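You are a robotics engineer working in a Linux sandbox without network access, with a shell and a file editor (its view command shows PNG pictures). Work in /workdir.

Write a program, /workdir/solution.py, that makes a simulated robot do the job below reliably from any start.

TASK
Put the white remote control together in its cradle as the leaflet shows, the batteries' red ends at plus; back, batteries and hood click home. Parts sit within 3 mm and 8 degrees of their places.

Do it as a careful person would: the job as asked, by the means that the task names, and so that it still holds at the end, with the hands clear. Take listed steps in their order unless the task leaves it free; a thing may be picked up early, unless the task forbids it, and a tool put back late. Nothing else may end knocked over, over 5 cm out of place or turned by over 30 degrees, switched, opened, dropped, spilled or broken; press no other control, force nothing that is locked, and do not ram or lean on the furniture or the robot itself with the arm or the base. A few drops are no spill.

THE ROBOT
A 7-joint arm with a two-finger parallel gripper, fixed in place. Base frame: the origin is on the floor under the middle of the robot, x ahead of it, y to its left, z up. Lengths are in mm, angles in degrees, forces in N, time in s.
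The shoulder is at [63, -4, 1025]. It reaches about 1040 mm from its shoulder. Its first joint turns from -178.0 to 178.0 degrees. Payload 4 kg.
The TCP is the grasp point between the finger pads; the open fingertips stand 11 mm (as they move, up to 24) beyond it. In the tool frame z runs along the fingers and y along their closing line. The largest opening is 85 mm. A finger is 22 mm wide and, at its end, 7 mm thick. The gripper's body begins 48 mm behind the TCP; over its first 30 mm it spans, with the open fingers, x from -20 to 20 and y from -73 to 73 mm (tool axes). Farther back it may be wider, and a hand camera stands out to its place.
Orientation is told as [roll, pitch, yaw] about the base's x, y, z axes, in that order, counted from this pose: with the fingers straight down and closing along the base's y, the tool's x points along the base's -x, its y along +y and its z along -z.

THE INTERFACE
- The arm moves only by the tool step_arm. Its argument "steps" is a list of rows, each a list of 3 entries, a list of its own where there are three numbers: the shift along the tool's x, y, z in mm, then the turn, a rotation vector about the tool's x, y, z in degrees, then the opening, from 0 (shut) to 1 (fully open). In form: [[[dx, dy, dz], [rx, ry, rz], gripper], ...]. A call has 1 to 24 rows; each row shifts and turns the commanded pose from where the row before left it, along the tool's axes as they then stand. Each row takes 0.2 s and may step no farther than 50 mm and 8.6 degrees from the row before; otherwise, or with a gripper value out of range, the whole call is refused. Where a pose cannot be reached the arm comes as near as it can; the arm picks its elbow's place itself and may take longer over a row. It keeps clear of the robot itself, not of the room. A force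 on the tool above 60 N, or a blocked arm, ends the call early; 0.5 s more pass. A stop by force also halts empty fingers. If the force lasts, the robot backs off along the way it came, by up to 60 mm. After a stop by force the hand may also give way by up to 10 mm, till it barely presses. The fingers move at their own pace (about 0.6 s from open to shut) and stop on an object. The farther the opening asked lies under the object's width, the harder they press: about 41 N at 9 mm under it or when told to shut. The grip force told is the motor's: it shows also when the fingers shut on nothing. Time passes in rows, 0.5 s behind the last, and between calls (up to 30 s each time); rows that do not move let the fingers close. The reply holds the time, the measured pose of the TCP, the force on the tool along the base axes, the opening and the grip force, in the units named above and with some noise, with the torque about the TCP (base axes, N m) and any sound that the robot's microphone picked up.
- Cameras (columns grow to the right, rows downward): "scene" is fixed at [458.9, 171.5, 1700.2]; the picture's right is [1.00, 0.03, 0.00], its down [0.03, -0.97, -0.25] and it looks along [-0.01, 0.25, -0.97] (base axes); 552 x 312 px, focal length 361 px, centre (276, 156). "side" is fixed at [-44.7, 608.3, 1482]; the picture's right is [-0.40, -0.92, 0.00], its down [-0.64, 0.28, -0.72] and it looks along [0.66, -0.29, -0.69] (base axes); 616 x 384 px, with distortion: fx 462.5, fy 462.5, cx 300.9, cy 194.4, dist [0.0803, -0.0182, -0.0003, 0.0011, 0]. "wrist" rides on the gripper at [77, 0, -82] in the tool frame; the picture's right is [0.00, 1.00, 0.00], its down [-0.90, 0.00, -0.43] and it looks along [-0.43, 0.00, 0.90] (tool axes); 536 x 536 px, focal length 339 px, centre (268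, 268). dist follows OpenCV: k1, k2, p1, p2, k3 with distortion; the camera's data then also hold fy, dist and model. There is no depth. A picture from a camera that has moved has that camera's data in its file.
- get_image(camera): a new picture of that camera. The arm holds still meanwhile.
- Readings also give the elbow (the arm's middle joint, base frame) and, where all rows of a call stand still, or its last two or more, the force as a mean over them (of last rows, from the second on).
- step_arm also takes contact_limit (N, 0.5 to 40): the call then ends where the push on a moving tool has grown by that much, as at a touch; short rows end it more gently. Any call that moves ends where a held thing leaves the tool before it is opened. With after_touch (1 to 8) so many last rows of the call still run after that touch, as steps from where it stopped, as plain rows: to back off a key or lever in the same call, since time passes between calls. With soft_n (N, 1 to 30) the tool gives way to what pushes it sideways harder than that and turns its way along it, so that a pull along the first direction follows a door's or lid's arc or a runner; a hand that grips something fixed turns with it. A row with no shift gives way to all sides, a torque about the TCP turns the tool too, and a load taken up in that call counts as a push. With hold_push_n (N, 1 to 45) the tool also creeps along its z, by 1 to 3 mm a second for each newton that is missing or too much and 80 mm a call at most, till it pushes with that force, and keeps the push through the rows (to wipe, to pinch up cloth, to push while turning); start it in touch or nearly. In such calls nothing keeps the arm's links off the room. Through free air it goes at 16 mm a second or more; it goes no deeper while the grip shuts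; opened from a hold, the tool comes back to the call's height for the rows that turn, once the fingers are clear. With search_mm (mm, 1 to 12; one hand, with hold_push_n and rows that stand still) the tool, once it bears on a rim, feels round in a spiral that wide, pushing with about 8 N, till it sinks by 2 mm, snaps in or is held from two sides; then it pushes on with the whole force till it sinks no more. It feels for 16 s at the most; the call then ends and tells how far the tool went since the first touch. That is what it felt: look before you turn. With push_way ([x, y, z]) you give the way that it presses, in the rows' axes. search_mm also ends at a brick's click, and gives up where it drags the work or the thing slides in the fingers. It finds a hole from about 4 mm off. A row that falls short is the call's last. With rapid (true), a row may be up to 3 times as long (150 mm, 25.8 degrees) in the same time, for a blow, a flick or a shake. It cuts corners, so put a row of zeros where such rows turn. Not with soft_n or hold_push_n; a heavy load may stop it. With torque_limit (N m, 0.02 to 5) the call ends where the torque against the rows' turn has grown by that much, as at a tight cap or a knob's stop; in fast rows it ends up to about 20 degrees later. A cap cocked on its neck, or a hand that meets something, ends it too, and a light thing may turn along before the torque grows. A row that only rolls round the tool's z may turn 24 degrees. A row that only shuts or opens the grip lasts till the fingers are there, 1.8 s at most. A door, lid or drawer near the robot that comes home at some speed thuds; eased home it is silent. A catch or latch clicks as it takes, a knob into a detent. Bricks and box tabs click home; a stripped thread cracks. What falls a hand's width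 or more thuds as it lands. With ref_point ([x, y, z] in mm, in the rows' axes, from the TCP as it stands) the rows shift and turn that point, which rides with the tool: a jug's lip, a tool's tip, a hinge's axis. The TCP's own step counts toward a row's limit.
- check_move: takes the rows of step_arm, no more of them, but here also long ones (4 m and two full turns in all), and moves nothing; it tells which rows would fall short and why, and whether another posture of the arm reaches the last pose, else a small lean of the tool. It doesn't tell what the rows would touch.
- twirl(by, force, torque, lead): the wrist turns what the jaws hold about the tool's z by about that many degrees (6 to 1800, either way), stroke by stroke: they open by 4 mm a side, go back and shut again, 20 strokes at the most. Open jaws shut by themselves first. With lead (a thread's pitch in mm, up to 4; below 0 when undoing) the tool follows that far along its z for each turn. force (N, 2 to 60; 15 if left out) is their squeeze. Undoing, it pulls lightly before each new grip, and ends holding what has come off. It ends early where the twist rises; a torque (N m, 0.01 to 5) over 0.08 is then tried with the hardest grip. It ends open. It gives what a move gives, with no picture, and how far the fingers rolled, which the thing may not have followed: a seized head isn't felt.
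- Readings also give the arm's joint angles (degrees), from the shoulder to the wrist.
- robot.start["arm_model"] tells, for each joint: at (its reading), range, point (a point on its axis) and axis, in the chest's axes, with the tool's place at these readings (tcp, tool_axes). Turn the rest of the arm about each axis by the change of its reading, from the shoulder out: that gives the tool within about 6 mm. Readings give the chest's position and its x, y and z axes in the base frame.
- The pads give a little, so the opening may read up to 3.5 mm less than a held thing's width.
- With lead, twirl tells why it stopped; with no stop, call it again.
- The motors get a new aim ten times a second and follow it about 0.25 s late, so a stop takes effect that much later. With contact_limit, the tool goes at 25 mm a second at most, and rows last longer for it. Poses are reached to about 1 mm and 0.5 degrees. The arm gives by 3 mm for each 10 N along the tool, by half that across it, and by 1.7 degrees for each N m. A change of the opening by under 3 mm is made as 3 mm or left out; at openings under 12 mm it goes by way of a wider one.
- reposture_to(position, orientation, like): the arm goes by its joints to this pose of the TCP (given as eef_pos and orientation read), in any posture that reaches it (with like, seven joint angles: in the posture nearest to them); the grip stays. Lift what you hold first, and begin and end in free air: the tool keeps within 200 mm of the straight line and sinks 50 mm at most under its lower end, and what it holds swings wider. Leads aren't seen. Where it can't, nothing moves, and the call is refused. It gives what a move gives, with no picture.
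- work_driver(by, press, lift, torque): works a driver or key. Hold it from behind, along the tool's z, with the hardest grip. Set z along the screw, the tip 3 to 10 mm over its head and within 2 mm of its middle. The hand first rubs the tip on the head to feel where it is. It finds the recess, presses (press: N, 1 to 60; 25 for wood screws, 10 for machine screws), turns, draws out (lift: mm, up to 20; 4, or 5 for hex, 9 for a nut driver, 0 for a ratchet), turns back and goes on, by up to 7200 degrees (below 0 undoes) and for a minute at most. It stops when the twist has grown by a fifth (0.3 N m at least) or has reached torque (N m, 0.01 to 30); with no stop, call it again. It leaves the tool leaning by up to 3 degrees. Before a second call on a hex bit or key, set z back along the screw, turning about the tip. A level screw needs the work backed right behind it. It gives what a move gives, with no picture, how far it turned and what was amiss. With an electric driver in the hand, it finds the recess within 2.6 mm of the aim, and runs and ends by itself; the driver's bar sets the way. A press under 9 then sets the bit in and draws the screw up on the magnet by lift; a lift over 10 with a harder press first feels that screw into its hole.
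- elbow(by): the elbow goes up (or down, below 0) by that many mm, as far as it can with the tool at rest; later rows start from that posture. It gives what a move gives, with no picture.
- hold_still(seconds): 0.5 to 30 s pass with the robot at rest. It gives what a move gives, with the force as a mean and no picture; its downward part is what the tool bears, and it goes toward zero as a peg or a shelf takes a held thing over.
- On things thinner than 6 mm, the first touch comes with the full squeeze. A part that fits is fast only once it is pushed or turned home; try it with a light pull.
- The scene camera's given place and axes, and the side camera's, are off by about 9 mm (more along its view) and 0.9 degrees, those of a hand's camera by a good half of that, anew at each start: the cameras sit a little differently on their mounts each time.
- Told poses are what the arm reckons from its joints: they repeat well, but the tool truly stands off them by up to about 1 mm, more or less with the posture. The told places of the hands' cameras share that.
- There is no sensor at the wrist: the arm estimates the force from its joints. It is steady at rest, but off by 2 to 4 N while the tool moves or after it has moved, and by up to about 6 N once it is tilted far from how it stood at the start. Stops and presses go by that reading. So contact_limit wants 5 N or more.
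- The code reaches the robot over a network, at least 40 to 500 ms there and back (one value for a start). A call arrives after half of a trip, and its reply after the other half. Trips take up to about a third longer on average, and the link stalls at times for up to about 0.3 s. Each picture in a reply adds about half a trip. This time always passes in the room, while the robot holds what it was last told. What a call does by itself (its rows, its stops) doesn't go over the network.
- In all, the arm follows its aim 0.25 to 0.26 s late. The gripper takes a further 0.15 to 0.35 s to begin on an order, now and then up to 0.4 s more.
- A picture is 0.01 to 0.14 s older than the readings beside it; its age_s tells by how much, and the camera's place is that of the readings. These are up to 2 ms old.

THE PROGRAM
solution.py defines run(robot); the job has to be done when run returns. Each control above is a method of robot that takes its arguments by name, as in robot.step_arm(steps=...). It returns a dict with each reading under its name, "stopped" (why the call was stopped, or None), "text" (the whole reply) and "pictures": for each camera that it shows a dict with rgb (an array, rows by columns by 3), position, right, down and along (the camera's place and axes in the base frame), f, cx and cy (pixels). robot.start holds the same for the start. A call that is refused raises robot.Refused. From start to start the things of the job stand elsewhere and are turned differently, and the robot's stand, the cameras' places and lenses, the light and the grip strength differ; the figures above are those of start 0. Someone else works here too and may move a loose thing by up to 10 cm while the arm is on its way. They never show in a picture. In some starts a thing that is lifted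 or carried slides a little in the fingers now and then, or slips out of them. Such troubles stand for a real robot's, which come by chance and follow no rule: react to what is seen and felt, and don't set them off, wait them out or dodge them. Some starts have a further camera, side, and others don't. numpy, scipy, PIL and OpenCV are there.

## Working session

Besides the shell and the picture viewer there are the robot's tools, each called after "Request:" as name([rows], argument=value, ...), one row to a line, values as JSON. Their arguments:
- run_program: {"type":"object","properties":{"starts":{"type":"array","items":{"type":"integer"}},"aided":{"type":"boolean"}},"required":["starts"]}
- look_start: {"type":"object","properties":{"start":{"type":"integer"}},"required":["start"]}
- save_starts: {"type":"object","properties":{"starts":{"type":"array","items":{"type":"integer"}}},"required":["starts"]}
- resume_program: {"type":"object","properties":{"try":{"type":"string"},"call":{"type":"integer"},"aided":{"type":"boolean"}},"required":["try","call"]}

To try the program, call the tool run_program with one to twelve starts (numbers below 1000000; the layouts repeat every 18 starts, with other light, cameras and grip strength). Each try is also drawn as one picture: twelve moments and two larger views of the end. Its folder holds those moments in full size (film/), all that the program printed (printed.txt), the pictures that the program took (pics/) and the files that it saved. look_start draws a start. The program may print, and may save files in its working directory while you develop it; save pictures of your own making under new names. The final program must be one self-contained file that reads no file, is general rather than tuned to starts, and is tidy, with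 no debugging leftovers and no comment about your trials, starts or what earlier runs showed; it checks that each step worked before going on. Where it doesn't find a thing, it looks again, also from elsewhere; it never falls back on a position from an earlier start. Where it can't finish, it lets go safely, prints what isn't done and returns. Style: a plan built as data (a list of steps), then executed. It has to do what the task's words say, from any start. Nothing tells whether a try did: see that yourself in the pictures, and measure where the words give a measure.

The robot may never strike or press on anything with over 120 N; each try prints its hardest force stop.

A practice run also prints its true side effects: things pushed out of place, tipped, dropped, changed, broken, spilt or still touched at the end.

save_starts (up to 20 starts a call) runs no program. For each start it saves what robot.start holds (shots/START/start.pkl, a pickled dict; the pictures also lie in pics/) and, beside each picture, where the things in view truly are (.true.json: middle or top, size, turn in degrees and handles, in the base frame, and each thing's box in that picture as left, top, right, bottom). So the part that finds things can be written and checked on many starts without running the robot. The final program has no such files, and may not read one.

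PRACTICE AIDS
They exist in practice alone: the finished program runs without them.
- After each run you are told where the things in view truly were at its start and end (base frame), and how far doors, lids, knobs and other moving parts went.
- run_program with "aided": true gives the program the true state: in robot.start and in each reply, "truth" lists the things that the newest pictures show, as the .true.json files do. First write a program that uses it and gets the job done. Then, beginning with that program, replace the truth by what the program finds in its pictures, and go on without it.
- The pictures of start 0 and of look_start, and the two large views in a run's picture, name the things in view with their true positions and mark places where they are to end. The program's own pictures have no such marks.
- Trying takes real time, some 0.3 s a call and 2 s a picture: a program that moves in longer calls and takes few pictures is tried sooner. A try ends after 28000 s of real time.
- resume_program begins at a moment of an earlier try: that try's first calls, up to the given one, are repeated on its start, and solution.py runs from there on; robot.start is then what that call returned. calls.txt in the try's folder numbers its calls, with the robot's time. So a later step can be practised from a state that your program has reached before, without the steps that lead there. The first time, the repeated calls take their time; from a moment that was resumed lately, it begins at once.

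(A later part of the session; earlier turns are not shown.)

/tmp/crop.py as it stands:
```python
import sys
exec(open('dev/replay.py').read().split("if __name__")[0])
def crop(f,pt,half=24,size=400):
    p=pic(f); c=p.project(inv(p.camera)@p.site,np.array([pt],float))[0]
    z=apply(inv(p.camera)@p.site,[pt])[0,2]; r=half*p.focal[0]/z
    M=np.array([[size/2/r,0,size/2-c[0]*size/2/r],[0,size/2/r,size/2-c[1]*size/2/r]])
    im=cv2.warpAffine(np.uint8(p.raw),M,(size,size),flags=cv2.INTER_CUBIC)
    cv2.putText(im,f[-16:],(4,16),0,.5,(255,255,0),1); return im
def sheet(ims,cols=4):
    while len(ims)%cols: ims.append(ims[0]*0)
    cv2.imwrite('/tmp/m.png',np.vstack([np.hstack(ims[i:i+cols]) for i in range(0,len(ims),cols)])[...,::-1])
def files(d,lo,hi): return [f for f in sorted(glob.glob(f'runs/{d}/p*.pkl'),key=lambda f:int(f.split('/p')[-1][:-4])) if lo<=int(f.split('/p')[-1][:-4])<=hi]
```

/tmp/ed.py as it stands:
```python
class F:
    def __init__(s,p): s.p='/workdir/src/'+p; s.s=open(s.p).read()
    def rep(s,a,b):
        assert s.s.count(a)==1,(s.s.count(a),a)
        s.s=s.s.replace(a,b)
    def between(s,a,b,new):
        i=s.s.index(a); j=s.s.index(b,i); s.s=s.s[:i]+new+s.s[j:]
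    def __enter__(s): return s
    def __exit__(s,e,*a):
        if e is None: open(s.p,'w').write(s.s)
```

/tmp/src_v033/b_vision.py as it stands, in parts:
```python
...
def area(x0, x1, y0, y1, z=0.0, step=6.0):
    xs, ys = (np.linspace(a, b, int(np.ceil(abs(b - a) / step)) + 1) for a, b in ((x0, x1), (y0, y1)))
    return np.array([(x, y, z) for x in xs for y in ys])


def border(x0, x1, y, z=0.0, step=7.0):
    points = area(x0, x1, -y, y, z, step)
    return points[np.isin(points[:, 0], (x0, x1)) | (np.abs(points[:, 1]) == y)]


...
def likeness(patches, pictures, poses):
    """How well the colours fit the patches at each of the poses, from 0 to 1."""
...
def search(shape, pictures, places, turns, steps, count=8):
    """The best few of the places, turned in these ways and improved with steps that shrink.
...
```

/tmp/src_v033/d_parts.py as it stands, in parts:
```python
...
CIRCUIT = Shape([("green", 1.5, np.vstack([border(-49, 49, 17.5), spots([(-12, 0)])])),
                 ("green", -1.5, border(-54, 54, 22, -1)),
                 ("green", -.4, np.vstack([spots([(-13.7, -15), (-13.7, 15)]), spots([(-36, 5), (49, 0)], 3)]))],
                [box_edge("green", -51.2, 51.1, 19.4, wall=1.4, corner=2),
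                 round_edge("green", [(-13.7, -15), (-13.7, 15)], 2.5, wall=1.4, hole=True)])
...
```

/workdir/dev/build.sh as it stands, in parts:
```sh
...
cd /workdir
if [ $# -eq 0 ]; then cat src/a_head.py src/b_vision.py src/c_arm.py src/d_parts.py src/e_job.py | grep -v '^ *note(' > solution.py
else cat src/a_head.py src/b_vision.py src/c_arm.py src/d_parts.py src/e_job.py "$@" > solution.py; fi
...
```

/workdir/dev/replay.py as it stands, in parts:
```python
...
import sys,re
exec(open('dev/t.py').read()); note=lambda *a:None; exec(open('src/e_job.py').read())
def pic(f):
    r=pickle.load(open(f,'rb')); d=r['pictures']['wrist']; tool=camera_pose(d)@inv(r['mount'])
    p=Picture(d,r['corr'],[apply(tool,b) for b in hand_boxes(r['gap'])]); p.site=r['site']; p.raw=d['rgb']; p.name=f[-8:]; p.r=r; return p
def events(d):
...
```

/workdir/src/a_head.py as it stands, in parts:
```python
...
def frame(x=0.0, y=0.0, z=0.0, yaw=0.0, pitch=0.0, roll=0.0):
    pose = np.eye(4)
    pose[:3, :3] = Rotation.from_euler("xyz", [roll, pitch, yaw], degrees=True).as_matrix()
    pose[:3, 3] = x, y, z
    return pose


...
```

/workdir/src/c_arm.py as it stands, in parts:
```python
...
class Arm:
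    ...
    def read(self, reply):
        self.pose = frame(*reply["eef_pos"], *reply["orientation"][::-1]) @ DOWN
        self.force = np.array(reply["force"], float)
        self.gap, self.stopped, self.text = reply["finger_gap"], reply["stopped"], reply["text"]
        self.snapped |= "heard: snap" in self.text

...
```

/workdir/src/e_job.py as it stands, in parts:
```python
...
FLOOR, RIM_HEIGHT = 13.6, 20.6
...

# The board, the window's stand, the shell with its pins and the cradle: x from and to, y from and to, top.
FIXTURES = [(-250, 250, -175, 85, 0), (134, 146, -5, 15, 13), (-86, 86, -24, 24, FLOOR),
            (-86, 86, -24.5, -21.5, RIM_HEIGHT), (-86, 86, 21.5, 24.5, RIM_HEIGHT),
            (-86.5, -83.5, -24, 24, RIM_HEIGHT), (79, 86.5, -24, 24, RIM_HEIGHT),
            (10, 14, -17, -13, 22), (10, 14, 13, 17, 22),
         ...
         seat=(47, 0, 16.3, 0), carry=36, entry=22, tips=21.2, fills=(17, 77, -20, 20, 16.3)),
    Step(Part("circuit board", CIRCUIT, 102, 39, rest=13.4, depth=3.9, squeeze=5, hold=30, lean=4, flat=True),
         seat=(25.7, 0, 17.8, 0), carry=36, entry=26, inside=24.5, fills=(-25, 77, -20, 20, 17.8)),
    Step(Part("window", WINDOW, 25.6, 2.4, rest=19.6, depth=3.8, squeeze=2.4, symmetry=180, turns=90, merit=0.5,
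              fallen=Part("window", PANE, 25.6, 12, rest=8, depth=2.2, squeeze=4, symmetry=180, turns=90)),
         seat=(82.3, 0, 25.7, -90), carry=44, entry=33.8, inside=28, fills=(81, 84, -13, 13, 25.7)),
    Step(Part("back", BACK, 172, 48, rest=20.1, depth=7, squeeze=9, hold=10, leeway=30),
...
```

View /tmp/m.png

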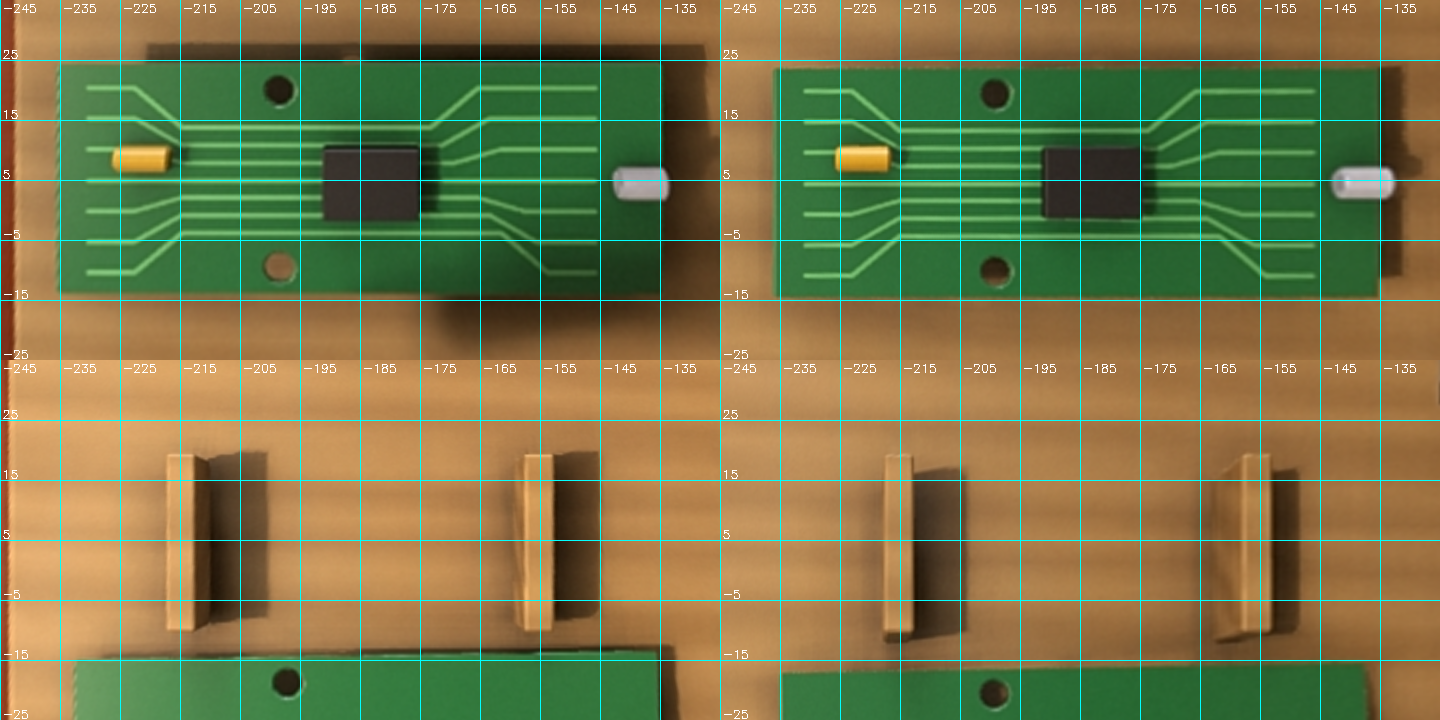

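```bash
cd /workdir && cp -r src /tmp/src_v040 && python - <<'E'
exec(open('/tmp/ed.py').read())
with F('d_parts.py') as f:
    f.rep('''("green", -1.5, border(-54, 54, 22, -1)),
''','''("green", -1.5, border(-54, 54, 22, -1)), ("green", -1, area(-1, 5, -2, 2, 2, 2)),
''')
with F('e_job.py') as f:
    f.rep('''rest=13.4, depth=3.9, squeeze=5, hold=30, lean=4, flat=True),
         seat=(25.7, 0, 17.8, 0), carry=36, entry=26, inside=24.5,''','''rest=13.4, depth=5.1, squeeze=5, hold=30, lean=5, flat=True),
         seat=(25.7, 0, 17.8, 0), carry=36, entry=26.5, inside=25,''')
    f.rep('''# The board, the window's stand, the shell with its pins and the cradle: x from and to, y from and to, top.
FIXTURES = [(-250, 250, -175, 85, 0), (134, 146, -5, 15, 13), (-86, 86, -24, 24, FLOOR),
            (-86, 86, -24.5, -21.5, RIM_HEIGHT), (-86, 86, 21.5, 24.5, RIM_HEIGHT),
''','''# The board, the stands in line with the shell, the shell with its pins, and the cradle:
# x from and to, y from and to, top.
FIXTURES = [(-250, 250, -175, 85, 0), (134, 146, -5, 15, 13), (-218, -212, -10, 20, 12), (-158, -152, -10, 20, 12),
            (-86, 86, -24, 24, FLOOR), (-86, 86, -24.5, -21.5, RIM_HEIGHT), (-86, 86, 21.5, 24.5, RIM_HEIGHT),
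''')
E
cat > /tmp/a.py <<'E'
exec(open('/tmp/crop.py').read())
import glob
for d in sorted(glob.glob('runs/040_*')+glob.glob('runs/034_*')+glob.glob('runs/028_*')):
    d=d[5:]; out=[]
    try:
      for k,n,fs,c,ov,old,q0 in events(d):
        if k!=2: continue
        ps=[pic(f) for f in fs]; T=ps[0].site@frame(*old)
        out.append(f'{likeness(CIRCUIT.patches,ps,T[None])[0]:.2f}')
    except Exception as e: out.append(repr(e)[:30])
    print(d,*out)
E
python /tmp/a.py
```

```text
028_start1013 0.98 0.86 0.95 0.97 0.97 0.98 0.98 0.98 0.97 0.98 0.97 0.98 0.96 0.96 0.98 0.98 0.98 0.98 0.96 0.96
028_start1014 0.98 0.94 0.95
028_start1015 0.98 0.88 0.94
028_start1016 0.99 0.97 0.95
028_start1017 0.98 0.91 0.98 0.98 0.98 0.97 0.98 0.98 0.98 0.98 0.98 0.98 0.98 0.98 0.98 0.97 0.97 0.98 0.99 0.98
028_start1018
034_start1018 0.98 0.95
034_start2000 0.98 0.97
034_start2001 0.98 0.97
034_start2002 0.98 0.97
034_start2003 0.98 0.94
034_start2004 0.98 0.95
034_start2005 0.98 0.95
034_start2006 0.98 0.95
034_start2007 0.98 0.96
034_start2008 0.99 0.94
034_start2009 0.99 0.97
034_start2010 0.99 0.96 0.93
040_start2002 0.99 0.97
040_start2011 0.99 0.96
040_start2012 0.98 0.94
040_start2013 0.99 0.97
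040_start2014 0.98 0.93
040_start2015 0.98 0.95
040_start2016 0.98 0.02 0.02 0.02 0.02 0.02 0.02 0.04 0.02 0.02 0.02 0.02 0.02 0.02 0.02 0.02 0.02 0.02 0.02 0.02 0.02 0.02 0.03 0.04 0.04 0.04 0.04 0.04 0.04 0.04 0.04 0.04 0.04
040_start3004 0.98 0.93
040_start3019 0.99 0.95
040_start3021 0.98 0.96
040_start3023 0.98 0.94
040_start3030 0.98 0.96
```

```bash
cd /workdir && sed -n '/== window/,/== battery/p' runs/040_start2013/log.txt | cut -c1-150; echo; grep -vE "held|follow" runs/040_start3030/log.txt | cut -c1-130; for d in runs/040_*; do echo $d $(sed -n '/== back/,/== battery/p' $d/log.txt | grep -E "down|snap \w+ \[" | cut -d' ' -f2- | cut -c1-60); done
```

```text
[206|246] == window
[210|252] follow [-0.09  0.59  0.02 -0.03] 1.00
[214|255] cand 0.97@[139.   5.  18. -93.] 0.89@[133.   1.  31. -89.] 0.83@[136.   4.  26. -77.]
[222|266] seen [140.29   4.77  21.27 -89.82   2.12  -2.18] q1.00 s0.99 
[222|266] take [-0.   0.  -3.8 -0.   0.  -0. ] 0.00 3.80 True
[231|279] grip [-0.52 -0.41  2.14  0.24 -0.03  0.17] 0.00
[231|279] TROUBLE the fingers did not close on it
[237|286] cand 0.93@[144.   6.   8. -92.] 0.78@[ 144.    5.   10. -109.] 0.77@[142.   5.  15. -71.]
[248|299] seen [141.23   4.54  14.12 -89.71   1.43  59.38] q0.82 s0.87 flat
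[248|299] take [  5.71   0.     4.11  -0.   -35.     0.  ] -9.11 2.20 True
[261|319] grip [ 0.2   0.22 -0.01  0.07  0.12  0.04] 26.00
[288|356] seen [ 90.01  -0.42  31.03 -90.02   0.87  -0.87] q0.96 s0.98 
[288|356] take [ 0.   0.  -3.8 -0.   0.   0. ] 0.00 3.80 True
[295|366] grip [ 0.04  0.26 -0.01 -0.06  0.43 -0.03] 2.40
[308|379] over [ 0.12  0.32  8.52 -0.08  0.07 -0.1 ]
[309|383] down True [-0.31  1.03  0.12 -0.08  0.07 -0.1 ]
[319|395] seen [ 82.37  -0.18  26.78 -89.85   1.09   0.37] q0.93 s0.98 
[319|395] == back
[323|399] follow [-0.05 -0.64  0.04 -0.15] 0.99
[327|402] cand 0.84@[127. -99.  19.  -0.] 0.48@[122. -99.  23.   1.] 0.44@[127. -99.  20. 179.]
[335|412] seen [125.48 -99.38  20.23   0.27   0.24   0.05] q1.00 s0.80 
[335|412] take [10. -0. -7. -0.  0.  0.] 0.00 7.00 True
[345|425] grip [-0.18  0.16 -0.06 -0.01  0.06 -0.15] 48.00
[348|428] held [ 0.85 -0.07 -0.19  0.06  0.01  0.02] q0.97 q0.69 q0.74
[349|432]    ! stopped in row 9: the held thing left the tool; the commanded pose is now the measured one [-0.5, -1.1, 0.9]
[349|432] TROUBLE the part slipped out of the fingers
[355|439] cand 0.92@[ 1.  1. 31.  1.] 0.46@[   1.    1.   29. -179.] 0.39@[   9.    4.   10. -180.]
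[363|448] seen [-0.06  0.57 32.63  0.59  0.35  0.21] q1.00 s0.80 
[369|457] touch 32.43
[382|470]    ! heard: snap [-0.5, -3.6, 37.4]
[384|473] snap True 31.43
[393|483] seen [ 0.16  0.27 31.27  0.38  0.29  0.16] q1.00 s0.80 
[393|483] == battery

[33|37] cal 7 [342.67 526.65 774.67 -44.99] [ 5.33  3.64 -6.7   0.34  0.16 -0.35] 1.00 0.20
[48|56] cal 7 [342.67 526.66 774.35 -44.98] [ 5.33  3.52 -6.42  0.34  0.16 -0.35] 1.00 0.19
[48|56] == rocker
[56|64] cand 0.86@[-206. -105.   19.  -90.] 0.85@[-215. -108.    4.  -90.] 0.85@[-204. -104.   21.  -90.]
[64|74] seen [-209.48 -105.54   14.66  -90.      1.89   -0.17] q1.00 s1.00 
[64|74] take [-0.   0.  -3.5 -0.   0.  -0. ] 0.00 3.50 True
[75|89] grip [ 0.2   0.01  0.1   0.1  -0.09 -0.13] 32.00
[101|118] over [-0.18 -0.09  5.38  0.11 -0.21 -0.1 ]
[102|121] down True [ 0.11 -0.09  0.68  0.11 -0.21 -0.1 ]
[113|135] seen [ -4.89   0.5   16.38 -90.     1.33  -1.45] q1.00 s1.00 
[113|135] == key mat
[121|141] cand 0.82@[-125. -106.   12.   -0.] 0.51@[-127. -107.    7. -180.] 0.36@[-138. -105.   15. -180.]
[132|153] seen [-124.78 -105.38   14.4    -0.07    0.09   -0.02] q1.00 s0.99 
[132|153] take [-0.   0.  -3.5 -0.   0.  -0. ] 0.00 3.50 True
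[146|171] grip [ 0.05 -0.55  0.04  0.06  0.11 -0.38] 38.70
[157|183] over [ 0.07 -0.33  8.55 -0.1  -0.14  0.16]
[167|195] seen [47.02 -0.22 16.31 -0.04 -0.08 -0.33] q1.00 s0.74 
[167|195] == circuit board
[175|204] cand 0.68@[-184.    4.   14.    0.] 0.49@[-185.    4.   14. -180.] 0.43@[-224.    3.   14.    1.]
[186|215] seen [-184.58    4.55   13.61    0.15   -0.14   -0.25] q0.97 s0.98 
[186|215] take [30.    0.   -3.55  0.    4.    0.  ] 0.00 3.90 True
[197|230] grip [-0.16  0.03 -0.35  0.12 -0.06  0.04] 38.70
[215|249] over [-0.3  -0.09  8.1   0.12 -3.89  0.17]
[216|252] down True [-0.16 -0.24  4.9   0.12 -3.89  0.17]
[226|264] seen [25.96 -0.04 17.72  0.17  0.07 -0.33] q0.93 s0.96 
[226|264] == window
[234|273] cand 0.96@[139.   4.  19. -91.] 0.64@[144.   5.   5. -87.] 0.60@[-149.   83.   23. -180.]
[242|284] seen [140.12   4.45  19.62 -90.35   0.56  -0.76] q1.00 s1.00 
[242|284] take [ 0.  -0.  -3.8  0.   0.   0. ] 0.00 3.80 True
[251|296] grip [-0.19 -0.2  -0.4   0.1   0.14 -0.14] 2.90
[263|308] over [-0.16  0.03  8.33 -0.15 -0.14 -0.  ]
[264|311] down True [-0.45 -0.25  0.73 -0.15 -0.14 -0.  ]
[274|323] seen [ 82.94   0.27  26.14 -90.5    1.11  -0.61] q0.84 s0.96 
[274|323] == back
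[282|330] cand 0.83@[ 124. -100.   22.   -0.] 0.45@[125. -99.  23. 179.] 0.37@[ 138. -103.    9.  179.]
[290|339] seen [ 124.75 -100.2    20.32    0.09    0.21    0.16] q1.00 s0.83 
[290|339] take [10. -0. -7. -0.  0.  0.] 0.00 7.00 True
[298|351] grip [ 0.03  0.24 -0.04  0.14 -0.11 -0.06] 48.00
[307|360] over [0.79 0.03 6.79 0.06 0.17 0.1 ]
[308|363] down True [0.65 0.74 1.69 0.06 0.17 0.1 ]
[321|376]    ! heard: snap [-1.3, -2.6, 35.2]
[323|378] snap True [ 0.03  0.5  -1.07 -0.04  0.37  0.2 ]
[333|390] seen [ 0.18  0.32 31.33  0.07  0.14  0.21] q1.00 s0.82 
[333|390] == battery
[341|399] cand 0.87@[203.  28.  17.   1.] 0.86@[202. -21.  19.   0.] 0.45@[207.  31.   9. -19.]
[349|408] seen [204.99  29.07  10.65   0.22  -0.79   0.  ] q0.99 s0.92 
[349|408] take [-0.   0.  -3.8  0.   0.   0. ] 0.00 3.80 True
[359|421] grip [ 0.03 -0.01 -0.09 -0.09 -0.11 -0.1 ] 9.90
[378|444] over [0.25 0.4  7.41 0.21 0.02 0.1 ]
[388|456] seen [-57.16  -7.03  29.42  -0.74  -0.52   0.  ] q0.95 s0.99 
[392|462] touch 32.45
[397|467]    ! heard: snap [-1.1, -0.3, 9.4]
[399|469] snap True 29.05
[408|479] seen [-57.14  -7.5   24.11  -0.22  -0.25   0.  ] q0.93 s0.99 
[408|479] == battery
[416|488] cand 0.79@[202. -21.  17.   0.] 0.43@[210. -22.   5.  19.] 0.42@[207. -20.   8. -19.]
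[424|498] seen [204.48 -21.06  11.04  -0.04  -0.23   0.  ] q0.98 s0.96 
[424|498] take [ 0.   0.  -3.8  0.   0.   0. ] 0.00 3.80 True
[432|508] grip [-0.2  -0.15  0.11  0.09 -0.07  0.  ] 9.90
[447|526] over [-0.11 -0.42  9.73  0.03  0.01  0.11]
[457|538] seen [-57.22   6.57  28.93  -0.35   8.84   0.13] q0.95 s0.66 
[457|538] take [-15.05  -0.11  -3.47  -0.     0.     0.  ] 14.06 3.45 False
[476|563] grip [ 0.33  0.52  1.13  0.05 -0.16  0.36] 9.90
[492|584] grip [ 0.19  0.26  1.02 -0.2   0.02 -0.1 ] 9.90
[508|604] grip [0.38 0.42 1.21 0.02 0.37 0.19] 9.90
[534|637] seen [205.63  29.01  10.65  -0.16  -0.71   0.  ] q0.98 s0.91 
[534|637] take [ 0.   0.  -3.8 -0.   0.   0. ] 0.00 3.80 True
[546|652] grip [ 0.1  -0.17 -0.5   0.11  0.31 -0.1 ] 9.90
[560|668] over [ 0.07 -0.01  9.83 -0.22 -0.08 -0.1 ]
[570|681] seen [-57.24   7.03  29.27  -0.06   0.69  -0.  ] q0.98 s0.81 
[577|691]    ! heard: snap [1.2, 0.4, 0.3]
[577|691] touch 28.75
[579|693] snap True 28.85
[588|703] seen [-57.18   7.02  24.24  -0.16  -0.29   0.  ] q0.92 s0.99 
[588|703] == hood
[596|712] cand 0.80@[ -30. -105.   13.    0.] 0.36@[ -30. -103.   18.  -90.] 0.35@[ -30. -105.   14.   90.]
[607|724] seen [ -30.42 -104.36   14.59   -0.13    0.09    0.15] q1.00 s0.97 
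[607|724] take [-0.   0.  -5.7  0.   0.   0. ] 0.00 5.70 True
[617|737] grip [ 0.21 -0.19  0.16  0.11 -0.19  0.05] 48.00
[632|753] over [-0.25 -0.2   7.01  0.12  0.23  0.06]
[633|757] down True [-0.68  0.37  2.01  0.12  0.23  0.06]
[640|763]    ! heard: snap [-0.3, -2.9, 17.5]
[642|765] snap True [-0.7   0.25  0.81  0.12  0.33  0.16]
[652|777] seen [-60.66   0.19  32.26  -0.03   1.57  -0.3 ] q1.00 s0.47 
[654|780] cpu 13.34
runs/040_start2002 down True [0.89 0.11 1.53 0.14 0.14 0.06] snap True [ 0.86 -0.32 -0.11 -0.06 -0.06 0.16]
runs/040_start2011 down True [ 0.45 0.19 1.42 -0.02 -0.01 0.01] snap True [ 0.6 -0.23 -0.18 -0.02 -0.01 0.01]
runs/040_start2012 down True [ 0.33 0.43 1.48 0.09 0.13 -0.07] snap True [ 0.26 -0.89 0.28 0.09 0.13 0.03]
runs/040_start2013
runs/040_start2014 down True [ 0.59 0.3 1.2 -0.01 0.13 0.08] snap True [ 1.13 0.22 0.12 -0.01 0.23 -0.22]
runs/040_start2015 down True [0.61 0.25 1.45 0.12 0.06 0.09] snap True [0.97 0.19 0.35 0.02 0.06 0.09]
runs/040_start2016
runs/040_start3004 down True [ 0.46 0.41 1.54 -0.05 0.13 -0.07] snap True [ 0.11 0.08 0.44 -0.05 0.13 0.03]
runs/040_start3019 down True [ 0.4 0.09 1.78 0.02 0.07 -0.07] snap True [ 0.52 -0.17 0.2 0.02 0.17 0.03]
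runs/040_start3021 down True [ 0.47 -0.03 1.78 -0.02 0.09 0.16] snap True [ 0.52 0.13 -0.05 -0.02 -0.11 0.26]
runs/040_start3023 down True [1.28 0.5 1.47 0.04 0.19 0.03] snap True [ 1.09 0.23 0.15 0.04 0.09 -0.17]
runs/040_start3030 down True [0.65 0.74 1.69 0.06 0.17 0.1 ] snap True [ 0.03 0.5 -1.07 -0.04 0.37 0.2 ]
```

```bash
cd /workdir && cat > /tmp/a.py <<'E'
import glob,re,numpy as np
np.set_printoptions(suppress=True,precision=2,linewidth=200)
R={}
for d in sorted(glob.glob('runs/02[7-8]_*')+glob.glob('runs/03[34]_*')+glob.glob('runs/040_*')):
    k=-1;first=False
    try: L=open(d+'/log.txt').readlines()
    except: continue
    for l in L:
        if '] == ' in l: k+=1; first=True
        elif '] seen' in l and first:
            v=np.array(re.search(r'seen \[([^\]]*)\]',l)[1].split(),float); first=False; R.setdefault(k,[]).append((d[5:],v))
for k in R:
    z=np.array([v[2] for d,v in R[k]]); print(k,len(z),np.percentile(z,[0,5,25,50,75,95,100]))
for d,v in sorted(R[3],key=lambda e:e[1][2]): print(d,v)
E
python /tmp/a.py; sed -n '/^def measure/,/^def likeness/p' src/b_vision.py
```

```text
0 36 [13.94 14.02 14.28 14.54 14.68 14.92 15.08]
1 36 [14.11 14.16 14.34 14.43 14.5  14.55 14.75]
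2 36 [ 9.61 13.51 13.61 13.71 13.77 13.96 14.12]
3 34 [18.63 18.99 19.44 19.63 20.08 20.52 21.27]
4 28 [19.94 19.97 20.21 20.29 20.42 20.6  20.61]
5 27 [10.28 10.36 10.57 10.65 10.88 11.17 11.34]
6 27 [ 4.67  6.13 10.53 10.77 11.03 11.57 30.14]
7 27 [11.44 11.81 14.24 14.42 14.58 14.76 14.82]
027_start1003 [140.53   4.07  18.63 -89.98  -0.15  -0.56]
034_start2010 [139.95   4.96  18.83 -89.68   0.74  -0.06]
040_start2015 [140.3    4.14  19.08 -90.19  -0.07  -0.05]
034_start2008 [139.58   4.73  19.09 -89.92   0.75  -2.27]
040_start2011 [139.46   4.57  19.15 -90.22  -0.35  -0.84]
040_start3004 [140.74   4.66  19.19 -90.27  -1.05  -1.85]
040_start3023 [140.33   4.48  19.42 -90.06  -0.33  -0.8 ]
040_start2002 [140.21   4.45  19.43 -90.5   -0.46  -0.2 ]
027_start1008 [139.72   5.19  19.44 -90.22   0.45  -1.47]
034_start2002 [140.4    4.69  19.44 -90.52   0.3    0.07]
034_start2004 [140.42   4.17  19.45 -90.13   0.52  -0.96]
034_start2007 [140.31   4.37  19.45 -89.86   0.36  -0.  ]
040_start2012 [140.07   4.59  19.47 -90.21   0.76  -1.55]
034_start2009 [140.45   4.51  19.54 -90.17   0.16  -0.45]
028_start1016 [139.76   4.27  19.59 -90.04   0.95   0.2 ]
027_start1006 [139.68   4.75  19.6  -90.06  -1.49  -1.07]
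040_start3030 [140.12   4.45  19.62 -90.35   0.56  -0.76]
028_start1013 [140.42   5.67  19.65 -89.87   0.84  -1.3 ]
040_start3019 [140.27   4.34  19.66 -89.73   0.05   0.15]
040_start3021 [139.93   4.42  19.66 -89.86   0.74  -1.21]
027_start1005 [140.28   4.37  19.67 -89.68   0.62   0.2 ]
028_start1015 [140.5    4.93  19.73 -89.85   1.32  -0.63]
034_start2005 [140.17   4.42  19.84 -90.28   0.63  -0.72]
034_start2003 [139.98   4.22  19.93 -90.44   0.79  -1.88]
034_start2006 [139.85   4.78  20.05 -90.01   0.26  -0.07]
027_start1011 [140.65   4.64  20.09 -90.08  -0.37  -0.49]
034_start2000 [139.96   5.02  20.09 -89.86   1.32  -1.27]
027_start1004 [139.92   4.36  20.1  -89.25   3.13  -0.65]
034_start2001 [139.85   4.47  20.1  -90.08  -0.49  -1.26]
028_start1014 [140.1    5.79  20.2  -90.06   0.94  -0.08]
034_start1018 [139.98   4.68  20.36 -90.15  -0.26   0.52]
028_start1017 [139.81   5.14  20.52 -89.99   1.34  -0.87]
040_start2014 [139.89   4.8   20.52 -89.54   1.71   0.68]
040_start2013 [140.29   4.77  21.27 -89.82   2.12  -2.18]
def measure(shape, pictures, pose, slack, reaches=(6, 3, 2)):
    """Fits the pose, within its slack, to the edges. Gives it, and the share of them that fit."""
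    values = np.zeros(12 + len(shape.edges) + 3 * len(pictures))
    for reach in reaches:
        matches = [match_edges(shape, p, inv(p.camera) @ pose @ frame(*values[:6]), reach) for p in pictures]
        values, miss = adjust(matches, pose, slack, np.zeros(6), values)
    return pose @ frame(*values[:6]), (np.abs(miss) < 0.8).sum() / max(sum(m.sought for m in matches), 12)
```

```bash
cd /workdir && python - <<'E'
exec(open('/tmp/ed.py').read())
with F('e_job.py') as f:
    f.rep("rest=19.6, depth=3.8, squeeze=2.4","rest=19.6, depth=4.8, squeeze=2.4")
    f.rep("carry=44, entry=33.8, inside=28,","carry=44, entry=33.8, inside=29.5,")
E
dev/build.sh dev/debug.py
```

```text
1277 solution.py
```

Request:
run_program(starts=[2016,2013,2017,2018,2019,2020,2021,2022,2023,2024,2025,2026], aided=false)

```text
start 2016: the program ran to its end; ended at 694 s after 559 calls; force stops 0; side effects: none; picture: runs/049_start2016/film.png
truly, at the start (base frame, mm): round blue rocker middle [332.0, 530.0, 785.0], turned -45.0 degrees; black key mat middle [392.0, 470.0, 785.0], turned -45.0 degrees; green circuit board middle [428.0, 590.0, 789.0], turned -45.0 degrees; red window middle [658.0, 361.0, 788.0], turned -45.0 degrees; back shell middle [573.0, 297.0, 787.0], turned -45.0 degrees; yellow battery middle [686.0, 297.0, 785.0], turned -45.0 degrees; yellow battery middle [721.0, 332.0, 785.0], turned -45.0 degrees; white battery hood middle [460.0, 403.0, 784.0], turned -45.0 degrees; thick cradle board middle [523.0, 424.0, 766.0], turned -45.0 degrees; front shell middle [555.0, 456.0, 791.0], turned -45.0 degrees
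truly, at the end (base frame, mm): round blue rocker middle [551.0, 460.0, 787.0], turned -53.0 degrees; black key mat middle [588.0, 423.0, 787.0], turned -45.0 degrees; green circuit board middle [573.0, 437.0, 794.0], turned -45.0 degrees; red window middle [613.0, 397.0, 794.0], turned -45.0 degrees; back shell middle [555.0, 456.0, 798.0], turned -45.0 degrees; yellow battery middle [519.0, 501.0, 798.0], turned -45.0 degrees; yellow battery middle [509.0, 492.0, 798.0], turned -45.0 degrees; white battery hood middle [512.0, 498.0, 801.0], turned -45.0 degrees; front shell middle [555.0, 456.0, 791.0], turned -45.0 degrees; thick cradle board middle [523.0, 424.0, 766.0], turned -45.0 degrees; remote leaflet middle [701.0, 623.0, 873.0], turned -43.0 degrees; blue bottle cap middle [832.0, 746.0, 898.0], turned -135.0 degrees; steel cup middle [918.0, 646.0, 766.0], turned -138.0 degrees
truly, parts that move: wipe pack lid turns from 0 (shut) to 150 (open) degrees: -0 at the start, -0 to -0 on the way, -0 at the end
rocker: the part slipped out of the fingers; looking again
The remote control is put together.

start 2013: the program ran to its end; ended at 643 s after 532 calls; force stops 0; side effects: none; picture: runs/049_start2013/film.png
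truly, at the start (base frame, mm): round blue rocker middle [155.0, 566.0, 785.0], turned -45.0 degrees; black key mat middle [216.0, 506.0, 785.0], turned -45.0 degrees; green circuit board middle [251.0, 626.0, 789.0], turned -45.0 degrees; red window middle [481.0, 396.0, 788.0], turned -45.0 degrees; back shell middle [396.0, 332.0, 787.0], turned -45.0 degrees; yellow battery middle [509.0, 332.0, 785.0], turned -45.0 degrees; yellow battery middle [544.0, 368.0, 785.0], turned -45.0 degrees; white battery hood middle [283.0, 438.0, 784.0], turned -45.0 degrees
truly, at the end (base frame, mm): round blue rocker middle [375.0, 495.0, 787.0], turned -47.0 degrees; black key mat middle [411.0, 459.0, 787.0], turned -45.0 degrees; green circuit board middle [395.0, 474.0, 794.0], turned -45.0 degrees; red window middle [436.0, 433.0, 794.0], turned -45.0 degrees; back shell middle [378.0, 492.0, 798.0], turned -45.0 degrees; yellow battery middle [332.0, 528.0, 798.0], turned -45.0 degrees; yellow battery middle [342.0, 537.0, 798.0], turned -45.0 degrees; white battery hood middle [335.0, 534.0, 801.0], turned -45.0 degrees; front shell middle [378.0, 492.0, 791.0], turned -45.0 degrees; thick cradle board middle [346.0, 460.0, 766.0], turned -45.0 degrees; remote leaflet middle [519.0, 646.0, 873.0], turned -46.0 degrees; blue bottle cap middle [655.0, 781.0, 898.0], turned -135.0 degrees; frosted bottle middle [655.0, 781.0, 821.0], turned -135.0 degrees
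truly, parts that move: wipe pack lid turns from 0 (shut) to 150 (open) degrees: -0 at the start, -0 to -0 on the way, -0 at the end
The remote control is put together.

start 2017: the program ran to its end; ended at 151 s after 1805 calls; force stops 0; side effects: none; picture: runs/049_start2017/film.png
truly, at the start (base frame, mm): round blue rocker middle [226.0, 495.0, 785.0], turned -45.0 degrees; black key mat middle [286.0, 435.0, 785.0], turned -45.0 degrees; green circuit board middle [322.0, 555.0, 789.0], turned -45.0 degrees; red window middle [552.0, 325.0, 788.0], turned -45.0 degrees; back shell middle [467.0, 262.0, 787.0], turned -45.0 degrees; yellow battery middle [580.0, 262.0, 785.0], turned -45.0 degrees; yellow battery middle [615.0, 297.0, 785.0], turned -45.0 degrees; white battery hood middle [354.0, 368.0, 784.0], turned -45.0 degrees
truly, at the end (base frame, mm): round blue rocker middle [226.0, 495.0, 785.0], turned -45.0 degrees; black key mat middle [286.0, 435.0, 785.0], turned -45.0 degrees; green circuit board middle [322.0, 555.0, 789.0], turned -45.0 degrees; red window middle [552.0, 325.0, 788.0], turned -45.0 degrees; back shell middle [467.0, 262.0, 787.0], turned -45.0 degrees; yellow battery middle [580.0, 262.0, 785.0], turned -45.0 degrees; yellow battery middle [615.0, 297.0, 785.0], turned -45.0 degrees; white battery hood middle [354.0, 368.0, 784.0], turned -45.0 degrees
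a view is out of reach; looking again
a view is out of reach; looking again
Stopped: a view is out of reach. Not done: rocker, key mat, circuit board, window, back, battery, battery, hood

start 2018: the program ran to its end; ended at 574 s after 534 calls; force stops 0; side effects: none; picture: runs/049_start2018/film.png
truly, at the start (base frame, mm): round blue rocker middle [226.0, 424.0, 785.0], turned -45.0 degrees; black key mat middle [286.0, 364.0, 785.0], turned -45.0 degrees; green circuit board middle [322.0, 484.0, 789.0], turned -45.0 degrees; red window middle [551.0, 255.0, 788.0], turned -45.0 degrees; back shell middle [467.0, 191.0, 787.0], turned -45.0 degrees; yellow battery middle [580.0, 191.0, 785.0], turned -45.0 degrees; yellow battery middle [615.0, 226.0, 785.0], turned -45.0 degrees; white battery hood middle [353.0, 297.0, 784.0], turned -45.0 degrees
truly, at the end (base frame, mm): round blue rocker middle [445.0, 353.0, 787.0], turned -49.0 degrees; black key mat middle [483.0, 317.0, 787.0], turned -45.0 degrees; green circuit board middle [468.0, 332.0, 794.0], turned -45.0 degrees; red window middle [508.0, 291.0, 794.0], turned -45.0 degrees; back shell middle [449.0, 350.0, 798.0], turned -45.0 degrees; yellow battery middle [413.0, 395.0, 798.0], turned -45.0 degrees; yellow battery middle [404.0, 386.0, 798.0], turned -46.0 degrees; white battery hood middle [406.0, 393.0, 801.0], turned -45.0 degrees; front shell middle [449.0, 350.0, 791.0], turned -45.0 degrees; thick cradle board middle [417.0, 318.0, 766.0], turned -45.0 degrees; remote leaflet middle [617.0, 496.0, 873.0], turned -46.0 degrees; blue bottle cap middle [726.0, 640.0, 898.0], turned -135.0 degrees; frosted bottle middle [726.0, 640.0, 821.0], turned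 -135.0 degrees
truly, parts that move: wipe pack lid turns from 0 (shut) to 150 (open) degrees: -0 at the start, -0 to -0 on the way, -0 at the end
The remote control is put together.

start 2019: the program ran to its end; ended at 642 s after 544 calls; force stops 0; side effects: none; picture: runs/049_start2019/film.png
truly, at the start (base frame, mm): round blue rocker middle [226.0, 636.0, 785.0], turned -45.0 degrees; black key mat middle [286.0, 576.0, 785.0], turned -45.0 degrees; green circuit board middle [322.0, 697.0, 789.0], turned -45.0 degrees; red window middle [551.0, 467.0, 788.0], turned -45.0 degrees; back shell middle [467.0, 403.0, 787.0], turned -45.0 degrees; yellow battery middle [580.0, 403.0, 785.0], turned -45.0 degrees; yellow battery middle [615.0, 439.0, 785.0], turned -45.0 degrees; white battery hood middle [353.0, 509.0, 784.0], turned -45.0 degrees
truly, at the end (base frame, mm): round blue rocker middle [445.0, 565.0, 787.0], turned -44.0 degrees; black key mat middle [483.0, 529.0, 787.0], turned -45.0 degrees; green circuit board middle [468.0, 544.0, 794.0], turned -45.0 degrees; red window middle [508.0, 504.0, 794.0], turned -45.0 degrees; back shell middle [449.0, 562.0, 798.0], turned -45.0 degrees; yellow battery middle [403.0, 598.0, 798.0], turned -45.0 degrees; yellow battery middle [413.0, 607.0, 798.0], turned -45.0 degrees; white battery hood middle [406.0, 605.0, 801.0], turned -45.0 degrees; front shell middle [449.0, 562.0, 791.0], turned -45.0 degrees; thick cradle board middle [417.0, 530.0, 766.0], turned -45.0 degrees; remote leaflet middle [585.0, 718.0, 873.0], turned -46.0 degrees; blue bottle cap middle [726.0, 852.0, 898.0], turned -135.0 degrees; frosted bottle middle [726.0, 852.0, 821.0], turned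 -135.0 degrees
truly, parts that move: wipe pack lid turns from 0 (shut) to 150 (open) degrees: -0 at the start, -0 to -0 on the way, -0 at the end
The remote control is put together.

start 2020: the program ran to its end; ended at 761 s after 628 calls; force stops 0; side effects: none; picture: runs/049_start2020/film.png
truly, at the start (base frame, mm): round blue rocker middle [191.0, 460.0, 785.0], turned -45.0 degrees; black key mat middle [251.0, 400.0, 785.0], turned -45.0 degrees; green circuit board middle [286.0, 520.0, 789.0], turned -45.0 degrees; red window middle [516.0, 290.0, 788.0], turned -45.0 degrees; back shell middle [431.0, 226.0, 787.0], turned -45.0 degrees; yellow battery middle [544.0, 226.0, 785.0], turned -45.0 degrees; yellow battery middle [580.0, 262.0, 785.0], turned -45.0 degrees; white battery hood middle [318.0, 332.0, 784.0], turned -45.0 degrees; front shell middle [414.0, 385.0, 791.0], turned -45.0 degrees; thick cradle board middle [382.0, 354.0, 766.0], turned -45.0 degrees; remote leaflet middle [584.0, 543.0, 873.0], turned -46.0 degrees
truly, at the end (base frame, mm): round blue rocker middle [409.0, 390.0, 787.0], turned -146.0 degrees; black key mat middle [446.0, 352.0, 787.0], turned -45.0 degrees; green circuit board middle [431.0, 367.0, 794.0], turned -45.0 degrees; red window middle [471.0, 327.0, 794.0], turned -45.0 degrees; back shell middle [413.0, 385.0, 798.0], turned -45.0 degrees; yellow battery middle [377.0, 431.0, 798.0], turned -45.0 degrees; yellow battery middle [368.0, 421.0, 798.0], turned -46.0 degrees; white battery hood middle [371.0, 428.0, 801.0], turned -45.0 degrees; front shell middle [413.0, 385.0, 791.0], turned -45.0 degrees; thick cradle board middle [382.0, 354.0, 766.0], turned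 -45.0 degrees; remote leaflet middle [584.0, 543.0, 873.0], turned -46.0 degrees; blue bottle cap middle [691.0, 675.0, 898.0], turned -135.0 degrees; frosted bottle middle [691.0, 675.0, 821.0], turned -135.0 degrees
truly, parts that move: wipe pack lid turns from 0 (shut) to 150 (open) degrees: -0 at the start, -0 to -0 on the way, -0 at the end
rocker: the part slipped out of the fingers; looking again
rocker: the fingers met something on their way down; looking again
rocker: the fingers met something on their way down; looking again
The remote control is put together.

start 2021: the program ran to its end; ended at 698 s after 600 calls; force stops 0; side effects: none; picture: runs/049_start2021/film.png
truly, at the start (base frame, mm): round blue rocker middle [191.0, 601.0, 785.0], turned -45.0 degrees; black key mat middle [251.0, 541.0, 785.0], turned -45.0 degrees; green circuit board middle [286.0, 661.0, 789.0], turned -45.0 degrees; red window middle [516.0, 431.0, 788.0], turned -45.0 degrees; back shell middle [431.0, 368.0, 787.0], turned -45.0 degrees; yellow battery middle [544.0, 368.0, 785.0], turned -45.0 degrees; yellow battery middle [580.0, 403.0, 785.0], turned -45.0 degrees; white battery hood middle [318.0, 474.0, 784.0], turned -45.0 degrees; thick cradle board middle [382.0, 495.0, 766.0], turned -45.0 degrees; front shell middle [414.0, 527.0, 791.0], turned -45.0 degrees
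truly, at the end (base frame, mm): round blue rocker middle [410.0, 530.0, 787.0], turned -35.0 degrees; black key mat middle [447.0, 493.0, 787.0], turned -45.0 degrees; green circuit board middle [432.0, 509.0, 794.0], turned -45.0 degrees; red window middle [472.0, 468.0, 794.0], turned -45.0 degrees; back shell middle [413.0, 527.0, 798.0], turned -45.0 degrees; yellow battery middle [378.0, 572.0, 798.0], turned -45.0 degrees; yellow battery middle [368.0, 562.0, 798.0], turned -45.0 degrees; white battery hood middle [371.0, 569.0, 801.0], turned -45.0 degrees; front shell middle [413.0, 527.0, 791.0], turned -45.0 degrees; thick cradle board middle [382.0, 495.0, 766.0], turned -45.0 degrees; remote leaflet middle [581.0, 657.0, 873.0], turned -42.0 degrees
truly, parts that move: wipe pack lid turns from 0 (shut) to 150 (open) degrees: -0 at the start, -0 to -0 on the way, -0 at the end
key mat: the part slipped out of the fingers; looking again
The remote control is put together.

start 2022: the program ran to its end; ended at 543 s after 559 calls; force stops 0; side effects: none; picture: runs/049_start2022/film.png
truly, at the start (base frame, mm): round blue rocker middle [120.0, 601.0, 785.0], turned -45.0 degrees; black key mat middle [180.0, 541.0, 785.0], turned -45.0 degrees; green circuit board middle [216.0, 661.0, 789.0], turned -45.0 degrees; red window middle [445.0, 431.0, 788.0], turned -45.0 degrees; back shell middle [361.0, 368.0, 787.0], turned -45.0 degrees; yellow battery middle [474.0, 368.0, 785.0], turned -45.0 degrees; yellow battery middle [509.0, 403.0, 785.0], turned -45.0 degrees; white battery hood middle [247.0, 474.0, 784.0], turned -45.0 degrees; front shell middle [343.0, 527.0, 791.0], turned -45.0 degrees; thick cradle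 board middle [311.0, 495.0, 766.0], turned -45.0 degrees
truly, at the end (base frame, mm): round blue rocker middle [339.0, 531.0, 787.0], turned -45.0 degrees; black key mat middle [376.0, 494.0, 787.0], turned -45.0 degrees; green circuit board middle [360.0, 509.0, 794.0], turned -45.0 degrees; red window middle [401.0, 469.0, 794.0], turned -45.0 degrees; back shell middle [342.0, 527.0, 798.0], turned -45.0 degrees; yellow battery middle [307.0, 572.0, 798.0], turned -45.0 degrees; yellow battery middle [297.0, 562.0, 798.0], turned -45.0 degrees; white battery hood middle [300.0, 569.0, 801.0], turned -45.0 degrees; front shell middle [342.0, 527.0, 791.0], turned -45.0 degrees; thick cradle board middle [311.0, 495.0, 766.0], turned -45.0 degrees; remote leaflet middle [473.0, 693.0, 873.0], turned -43.0 degrees; blue bottle cap middle [620.0, 817.0, 898.0], turned -135.0 degrees; frosted bottle middle [620.0, 817.0, 821.0], turned -135.0 degrees
truly, parts that move: wipe pack lid turns from 0 (shut) to 150 (open) degrees: -0 at the start, -0 to -0 on the way, -0 at the end
The remote control is put together.

start 2023: the program ran to its end; ended at 540 s after 517 calls; force stops 0; side effects: none; picture: runs/049_start2023/film.png
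truly, at the start (base frame, mm): round blue rocker middle [262.0, 460.0, 785.0], turned -45.0 degrees; black key mat middle [322.0, 400.0, 785.0], turned -45.0 degrees; green circuit board middle [357.0, 520.0, 789.0], turned -45.0 degrees; red window middle [587.0, 290.0, 788.0], turned -45.0 degrees; back shell middle [502.0, 226.0, 787.0], turned -45.0 degrees; yellow battery middle [615.0, 226.0, 785.0], turned -45.0 degrees; yellow battery middle [650.0, 262.0, 785.0], turned -45.0 degrees; white battery hood middle [389.0, 332.0, 784.0], turned -45.0 degrees; front shell middle [484.0, 385.0, 791.0], turned -45.0 degrees; thick cradle board middle [452.0, 354.0, 766.0], turned -45.0 degrees
truly, at the end (base frame, mm): round blue rocker middle [481.0, 388.0, 787.0], turned -55.0 degrees; black key mat middle [517.0, 352.0, 787.0], turned -44.0 degrees; green circuit board middle [502.0, 366.0, 794.0], turned -45.0 degrees; red window middle [543.0, 327.0, 794.0], turned -44.0 degrees; back shell middle [484.0, 385.0, 798.0], turned -45.0 degrees; yellow battery middle [449.0, 430.0, 798.0], turned -45.0 degrees; yellow battery middle [439.0, 421.0, 798.0], turned -46.0 degrees; white battery hood middle [442.0, 427.0, 801.0], turned -45.0 degrees; front shell middle [484.0, 385.0, 791.0], turned -45.0 degrees; thick cradle board middle [453.0, 354.0, 766.0], turned -45.0 degrees; remote leaflet middle [651.0, 521.0, 873.0], turned -46.0 degrees; steel cup middle [844.0, 588.0, 766.0], turned -149.0 degrees
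truly, parts that move: wipe pack lid turns from 0 (shut) to 150 (open) degrees: -0 at the start, -0 to -0 on the way, -0 at the end
The remote control is put together.

start 2024: the program ran to its end; ended at 178 s after 1706 calls; force stops 0; side effects: none; picture: runs/049_start2024/film.png
truly, at the start (base frame, mm): round blue rocker middle [297.0, 495.0, 785.0], turned -45.0 degrees; black key mat middle [357.0, 435.0, 785.0], turned -45.0 degrees; green circuit board middle [392.0, 555.0, 789.0], turned -45.0 degrees; red window middle [622.0, 325.0, 788.0], turned -45.0 degrees; back shell middle [537.0, 262.0, 787.0], turned -45.0 degrees; yellow battery middle [651.0, 262.0, 785.0], turned -45.0 degrees; yellow battery middle [686.0, 297.0, 785.0], turned -45.0 degrees; white battery hood middle [424.0, 368.0, 784.0], turned -45.0 degrees
truly, at the end (base frame, mm): round blue rocker middle [297.0, 495.0, 785.0], turned -45.0 degrees; black key mat middle [357.0, 435.0, 785.0], turned -45.0 degrees; green circuit board middle [392.0, 555.0, 789.0], turned -45.0 degrees; red window middle [622.0, 325.0, 788.0], turned -45.0 degrees; back shell middle [537.0, 262.0, 787.0], turned -45.0 degrees; yellow battery middle [651.0, 262.0, 785.0], turned -45.0 degrees; yellow battery middle [686.0, 297.0, 785.0], turned -45.0 degrees; white battery hood middle [424.0, 368.0, 784.0], turned -45.0 degrees
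a view is out of reach; looking again
a view is out of reach; looking again
Stopped: a view is out of reach. Not done: rocker, key mat, circuit board, window, back, battery, battery, hood

start 2025: the program ran to its end; ended at 645 s after 540 calls; force stops 0; side effects: none; picture: runs/049_start2025/film.png
truly, at the start (base frame, mm): round blue rocker middle [120.0, 530.0, 785.0], turned -45.0 degrees; black key mat middle [180.0, 470.0, 785.0], turned -45.0 degrees; green circuit board middle [216.0, 590.0, 789.0], turned -45.0 degrees; red window middle [445.0, 361.0, 788.0], turned -45.0 degrees; back shell middle [361.0, 297.0, 787.0], turned -45.0 degrees; yellow battery middle [474.0, 297.0, 785.0], turned -45.0 degrees; yellow battery middle [509.0, 332.0, 785.0], turned -45.0 degrees; white battery hood middle [247.0, 403.0, 784.0], turned -45.0 degrees; front shell middle [343.0, 456.0, 791.0], turned -45.0 degrees; thick cradle board middle [311.0, 424.0, 766.0], turned -45.0 degrees
truly, at the end (base frame, mm): round blue rocker middle [338.0, 460.0, 787.0], turned -46.0 degrees; black key mat middle [375.0, 423.0, 787.0], turned -45.0 degrees; green circuit board middle [360.0, 439.0, 794.0], turned -45.0 degrees; red window middle [401.0, 398.0, 794.0], turned -45.0 degrees; back shell middle [342.0, 456.0, 798.0], turned -45.0 degrees; yellow battery middle [307.0, 502.0, 798.0], turned -45.0 degrees; yellow battery middle [297.0, 492.0, 798.0], turned -46.0 degrees; white battery hood middle [300.0, 499.0, 801.0], turned -45.0 degrees; front shell middle [342.0, 456.0, 791.0], turned -45.0 degrees; thick cradle board middle [311.0, 424.0, 766.0], turned -45.0 degrees; remote leaflet middle [472.0, 615.0, 873.0], turned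 -44.0 degrees; blue bottle cap middle [620.0, 746.0, 898.0], turned -135.0 degrees
truly, parts that move: wipe pack lid turns from 0 (shut) to 150 (open) degrees: -0 at the start, -0 to -0 on the way, -0 at the end
The remote control is put together.

start 2026: the program ran to its end; ended at 558 s after 551 calls; force stops 0; side effects: none; picture: runs/049_start2026/film.png
truly, at the start (base frame, mm): round blue rocker middle [156.0, 636.0, 785.0], turned -45.0 degrees; black key mat middle [216.0, 576.0, 785.0], turned -45.0 degrees; green circuit board middle [251.0, 697.0, 789.0], turned -45.0 degrees; red window middle [481.0, 467.0, 788.0], turned -45.0 degrees; back shell middle [396.0, 403.0, 787.0], turned -45.0 degrees; yellow battery middle [509.0, 403.0, 785.0], turned -45.0 degrees; yellow battery middle [544.0, 438.0, 785.0], turned -45.0 degrees; white battery hood middle [283.0, 509.0, 784.0], turned -45.0 degrees; front shell middle [378.0, 562.0, 791.0], turned -45.0 degrees; thick cradle board middle [346.0, 530.0, 766.0], turned -45.0 degrees
truly, at the end (base frame, mm): round blue rocker middle [375.0, 565.0, 787.0], turned -46.0 degrees; black key mat middle [412.0, 528.0, 787.0], turned -45.0 degrees; green circuit board middle [397.0, 544.0, 794.0], turned -45.0 degrees; red window middle [437.0, 504.0, 794.0], turned -45.0 degrees; back shell middle [378.0, 562.0, 798.0], turned -45.0 degrees; yellow battery middle [342.0, 607.0, 798.0], turned -45.0 degrees; yellow battery middle [333.0, 598.0, 798.0], turned -45.0 degrees; white battery hood middle [335.0, 604.0, 801.0], turned -45.0 degrees; front shell middle [378.0, 562.0, 791.0], turned -45.0 degrees; thick cradle board middle [346.0, 530.0, 766.0], turned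 -45.0 degrees; remote leaflet middle [547.0, 711.0, 873.0], turned -44.0 degrees; blue bottle cap middle [655.0, 852.0, 898.0], turned -135.0 degrees
truly, parts that move: wipe pack lid turns from 0 (shut) to 150 (open) degrees: -0 at the start, -0 to -0 on the way, -0 at the end
The remote control is put together.
```

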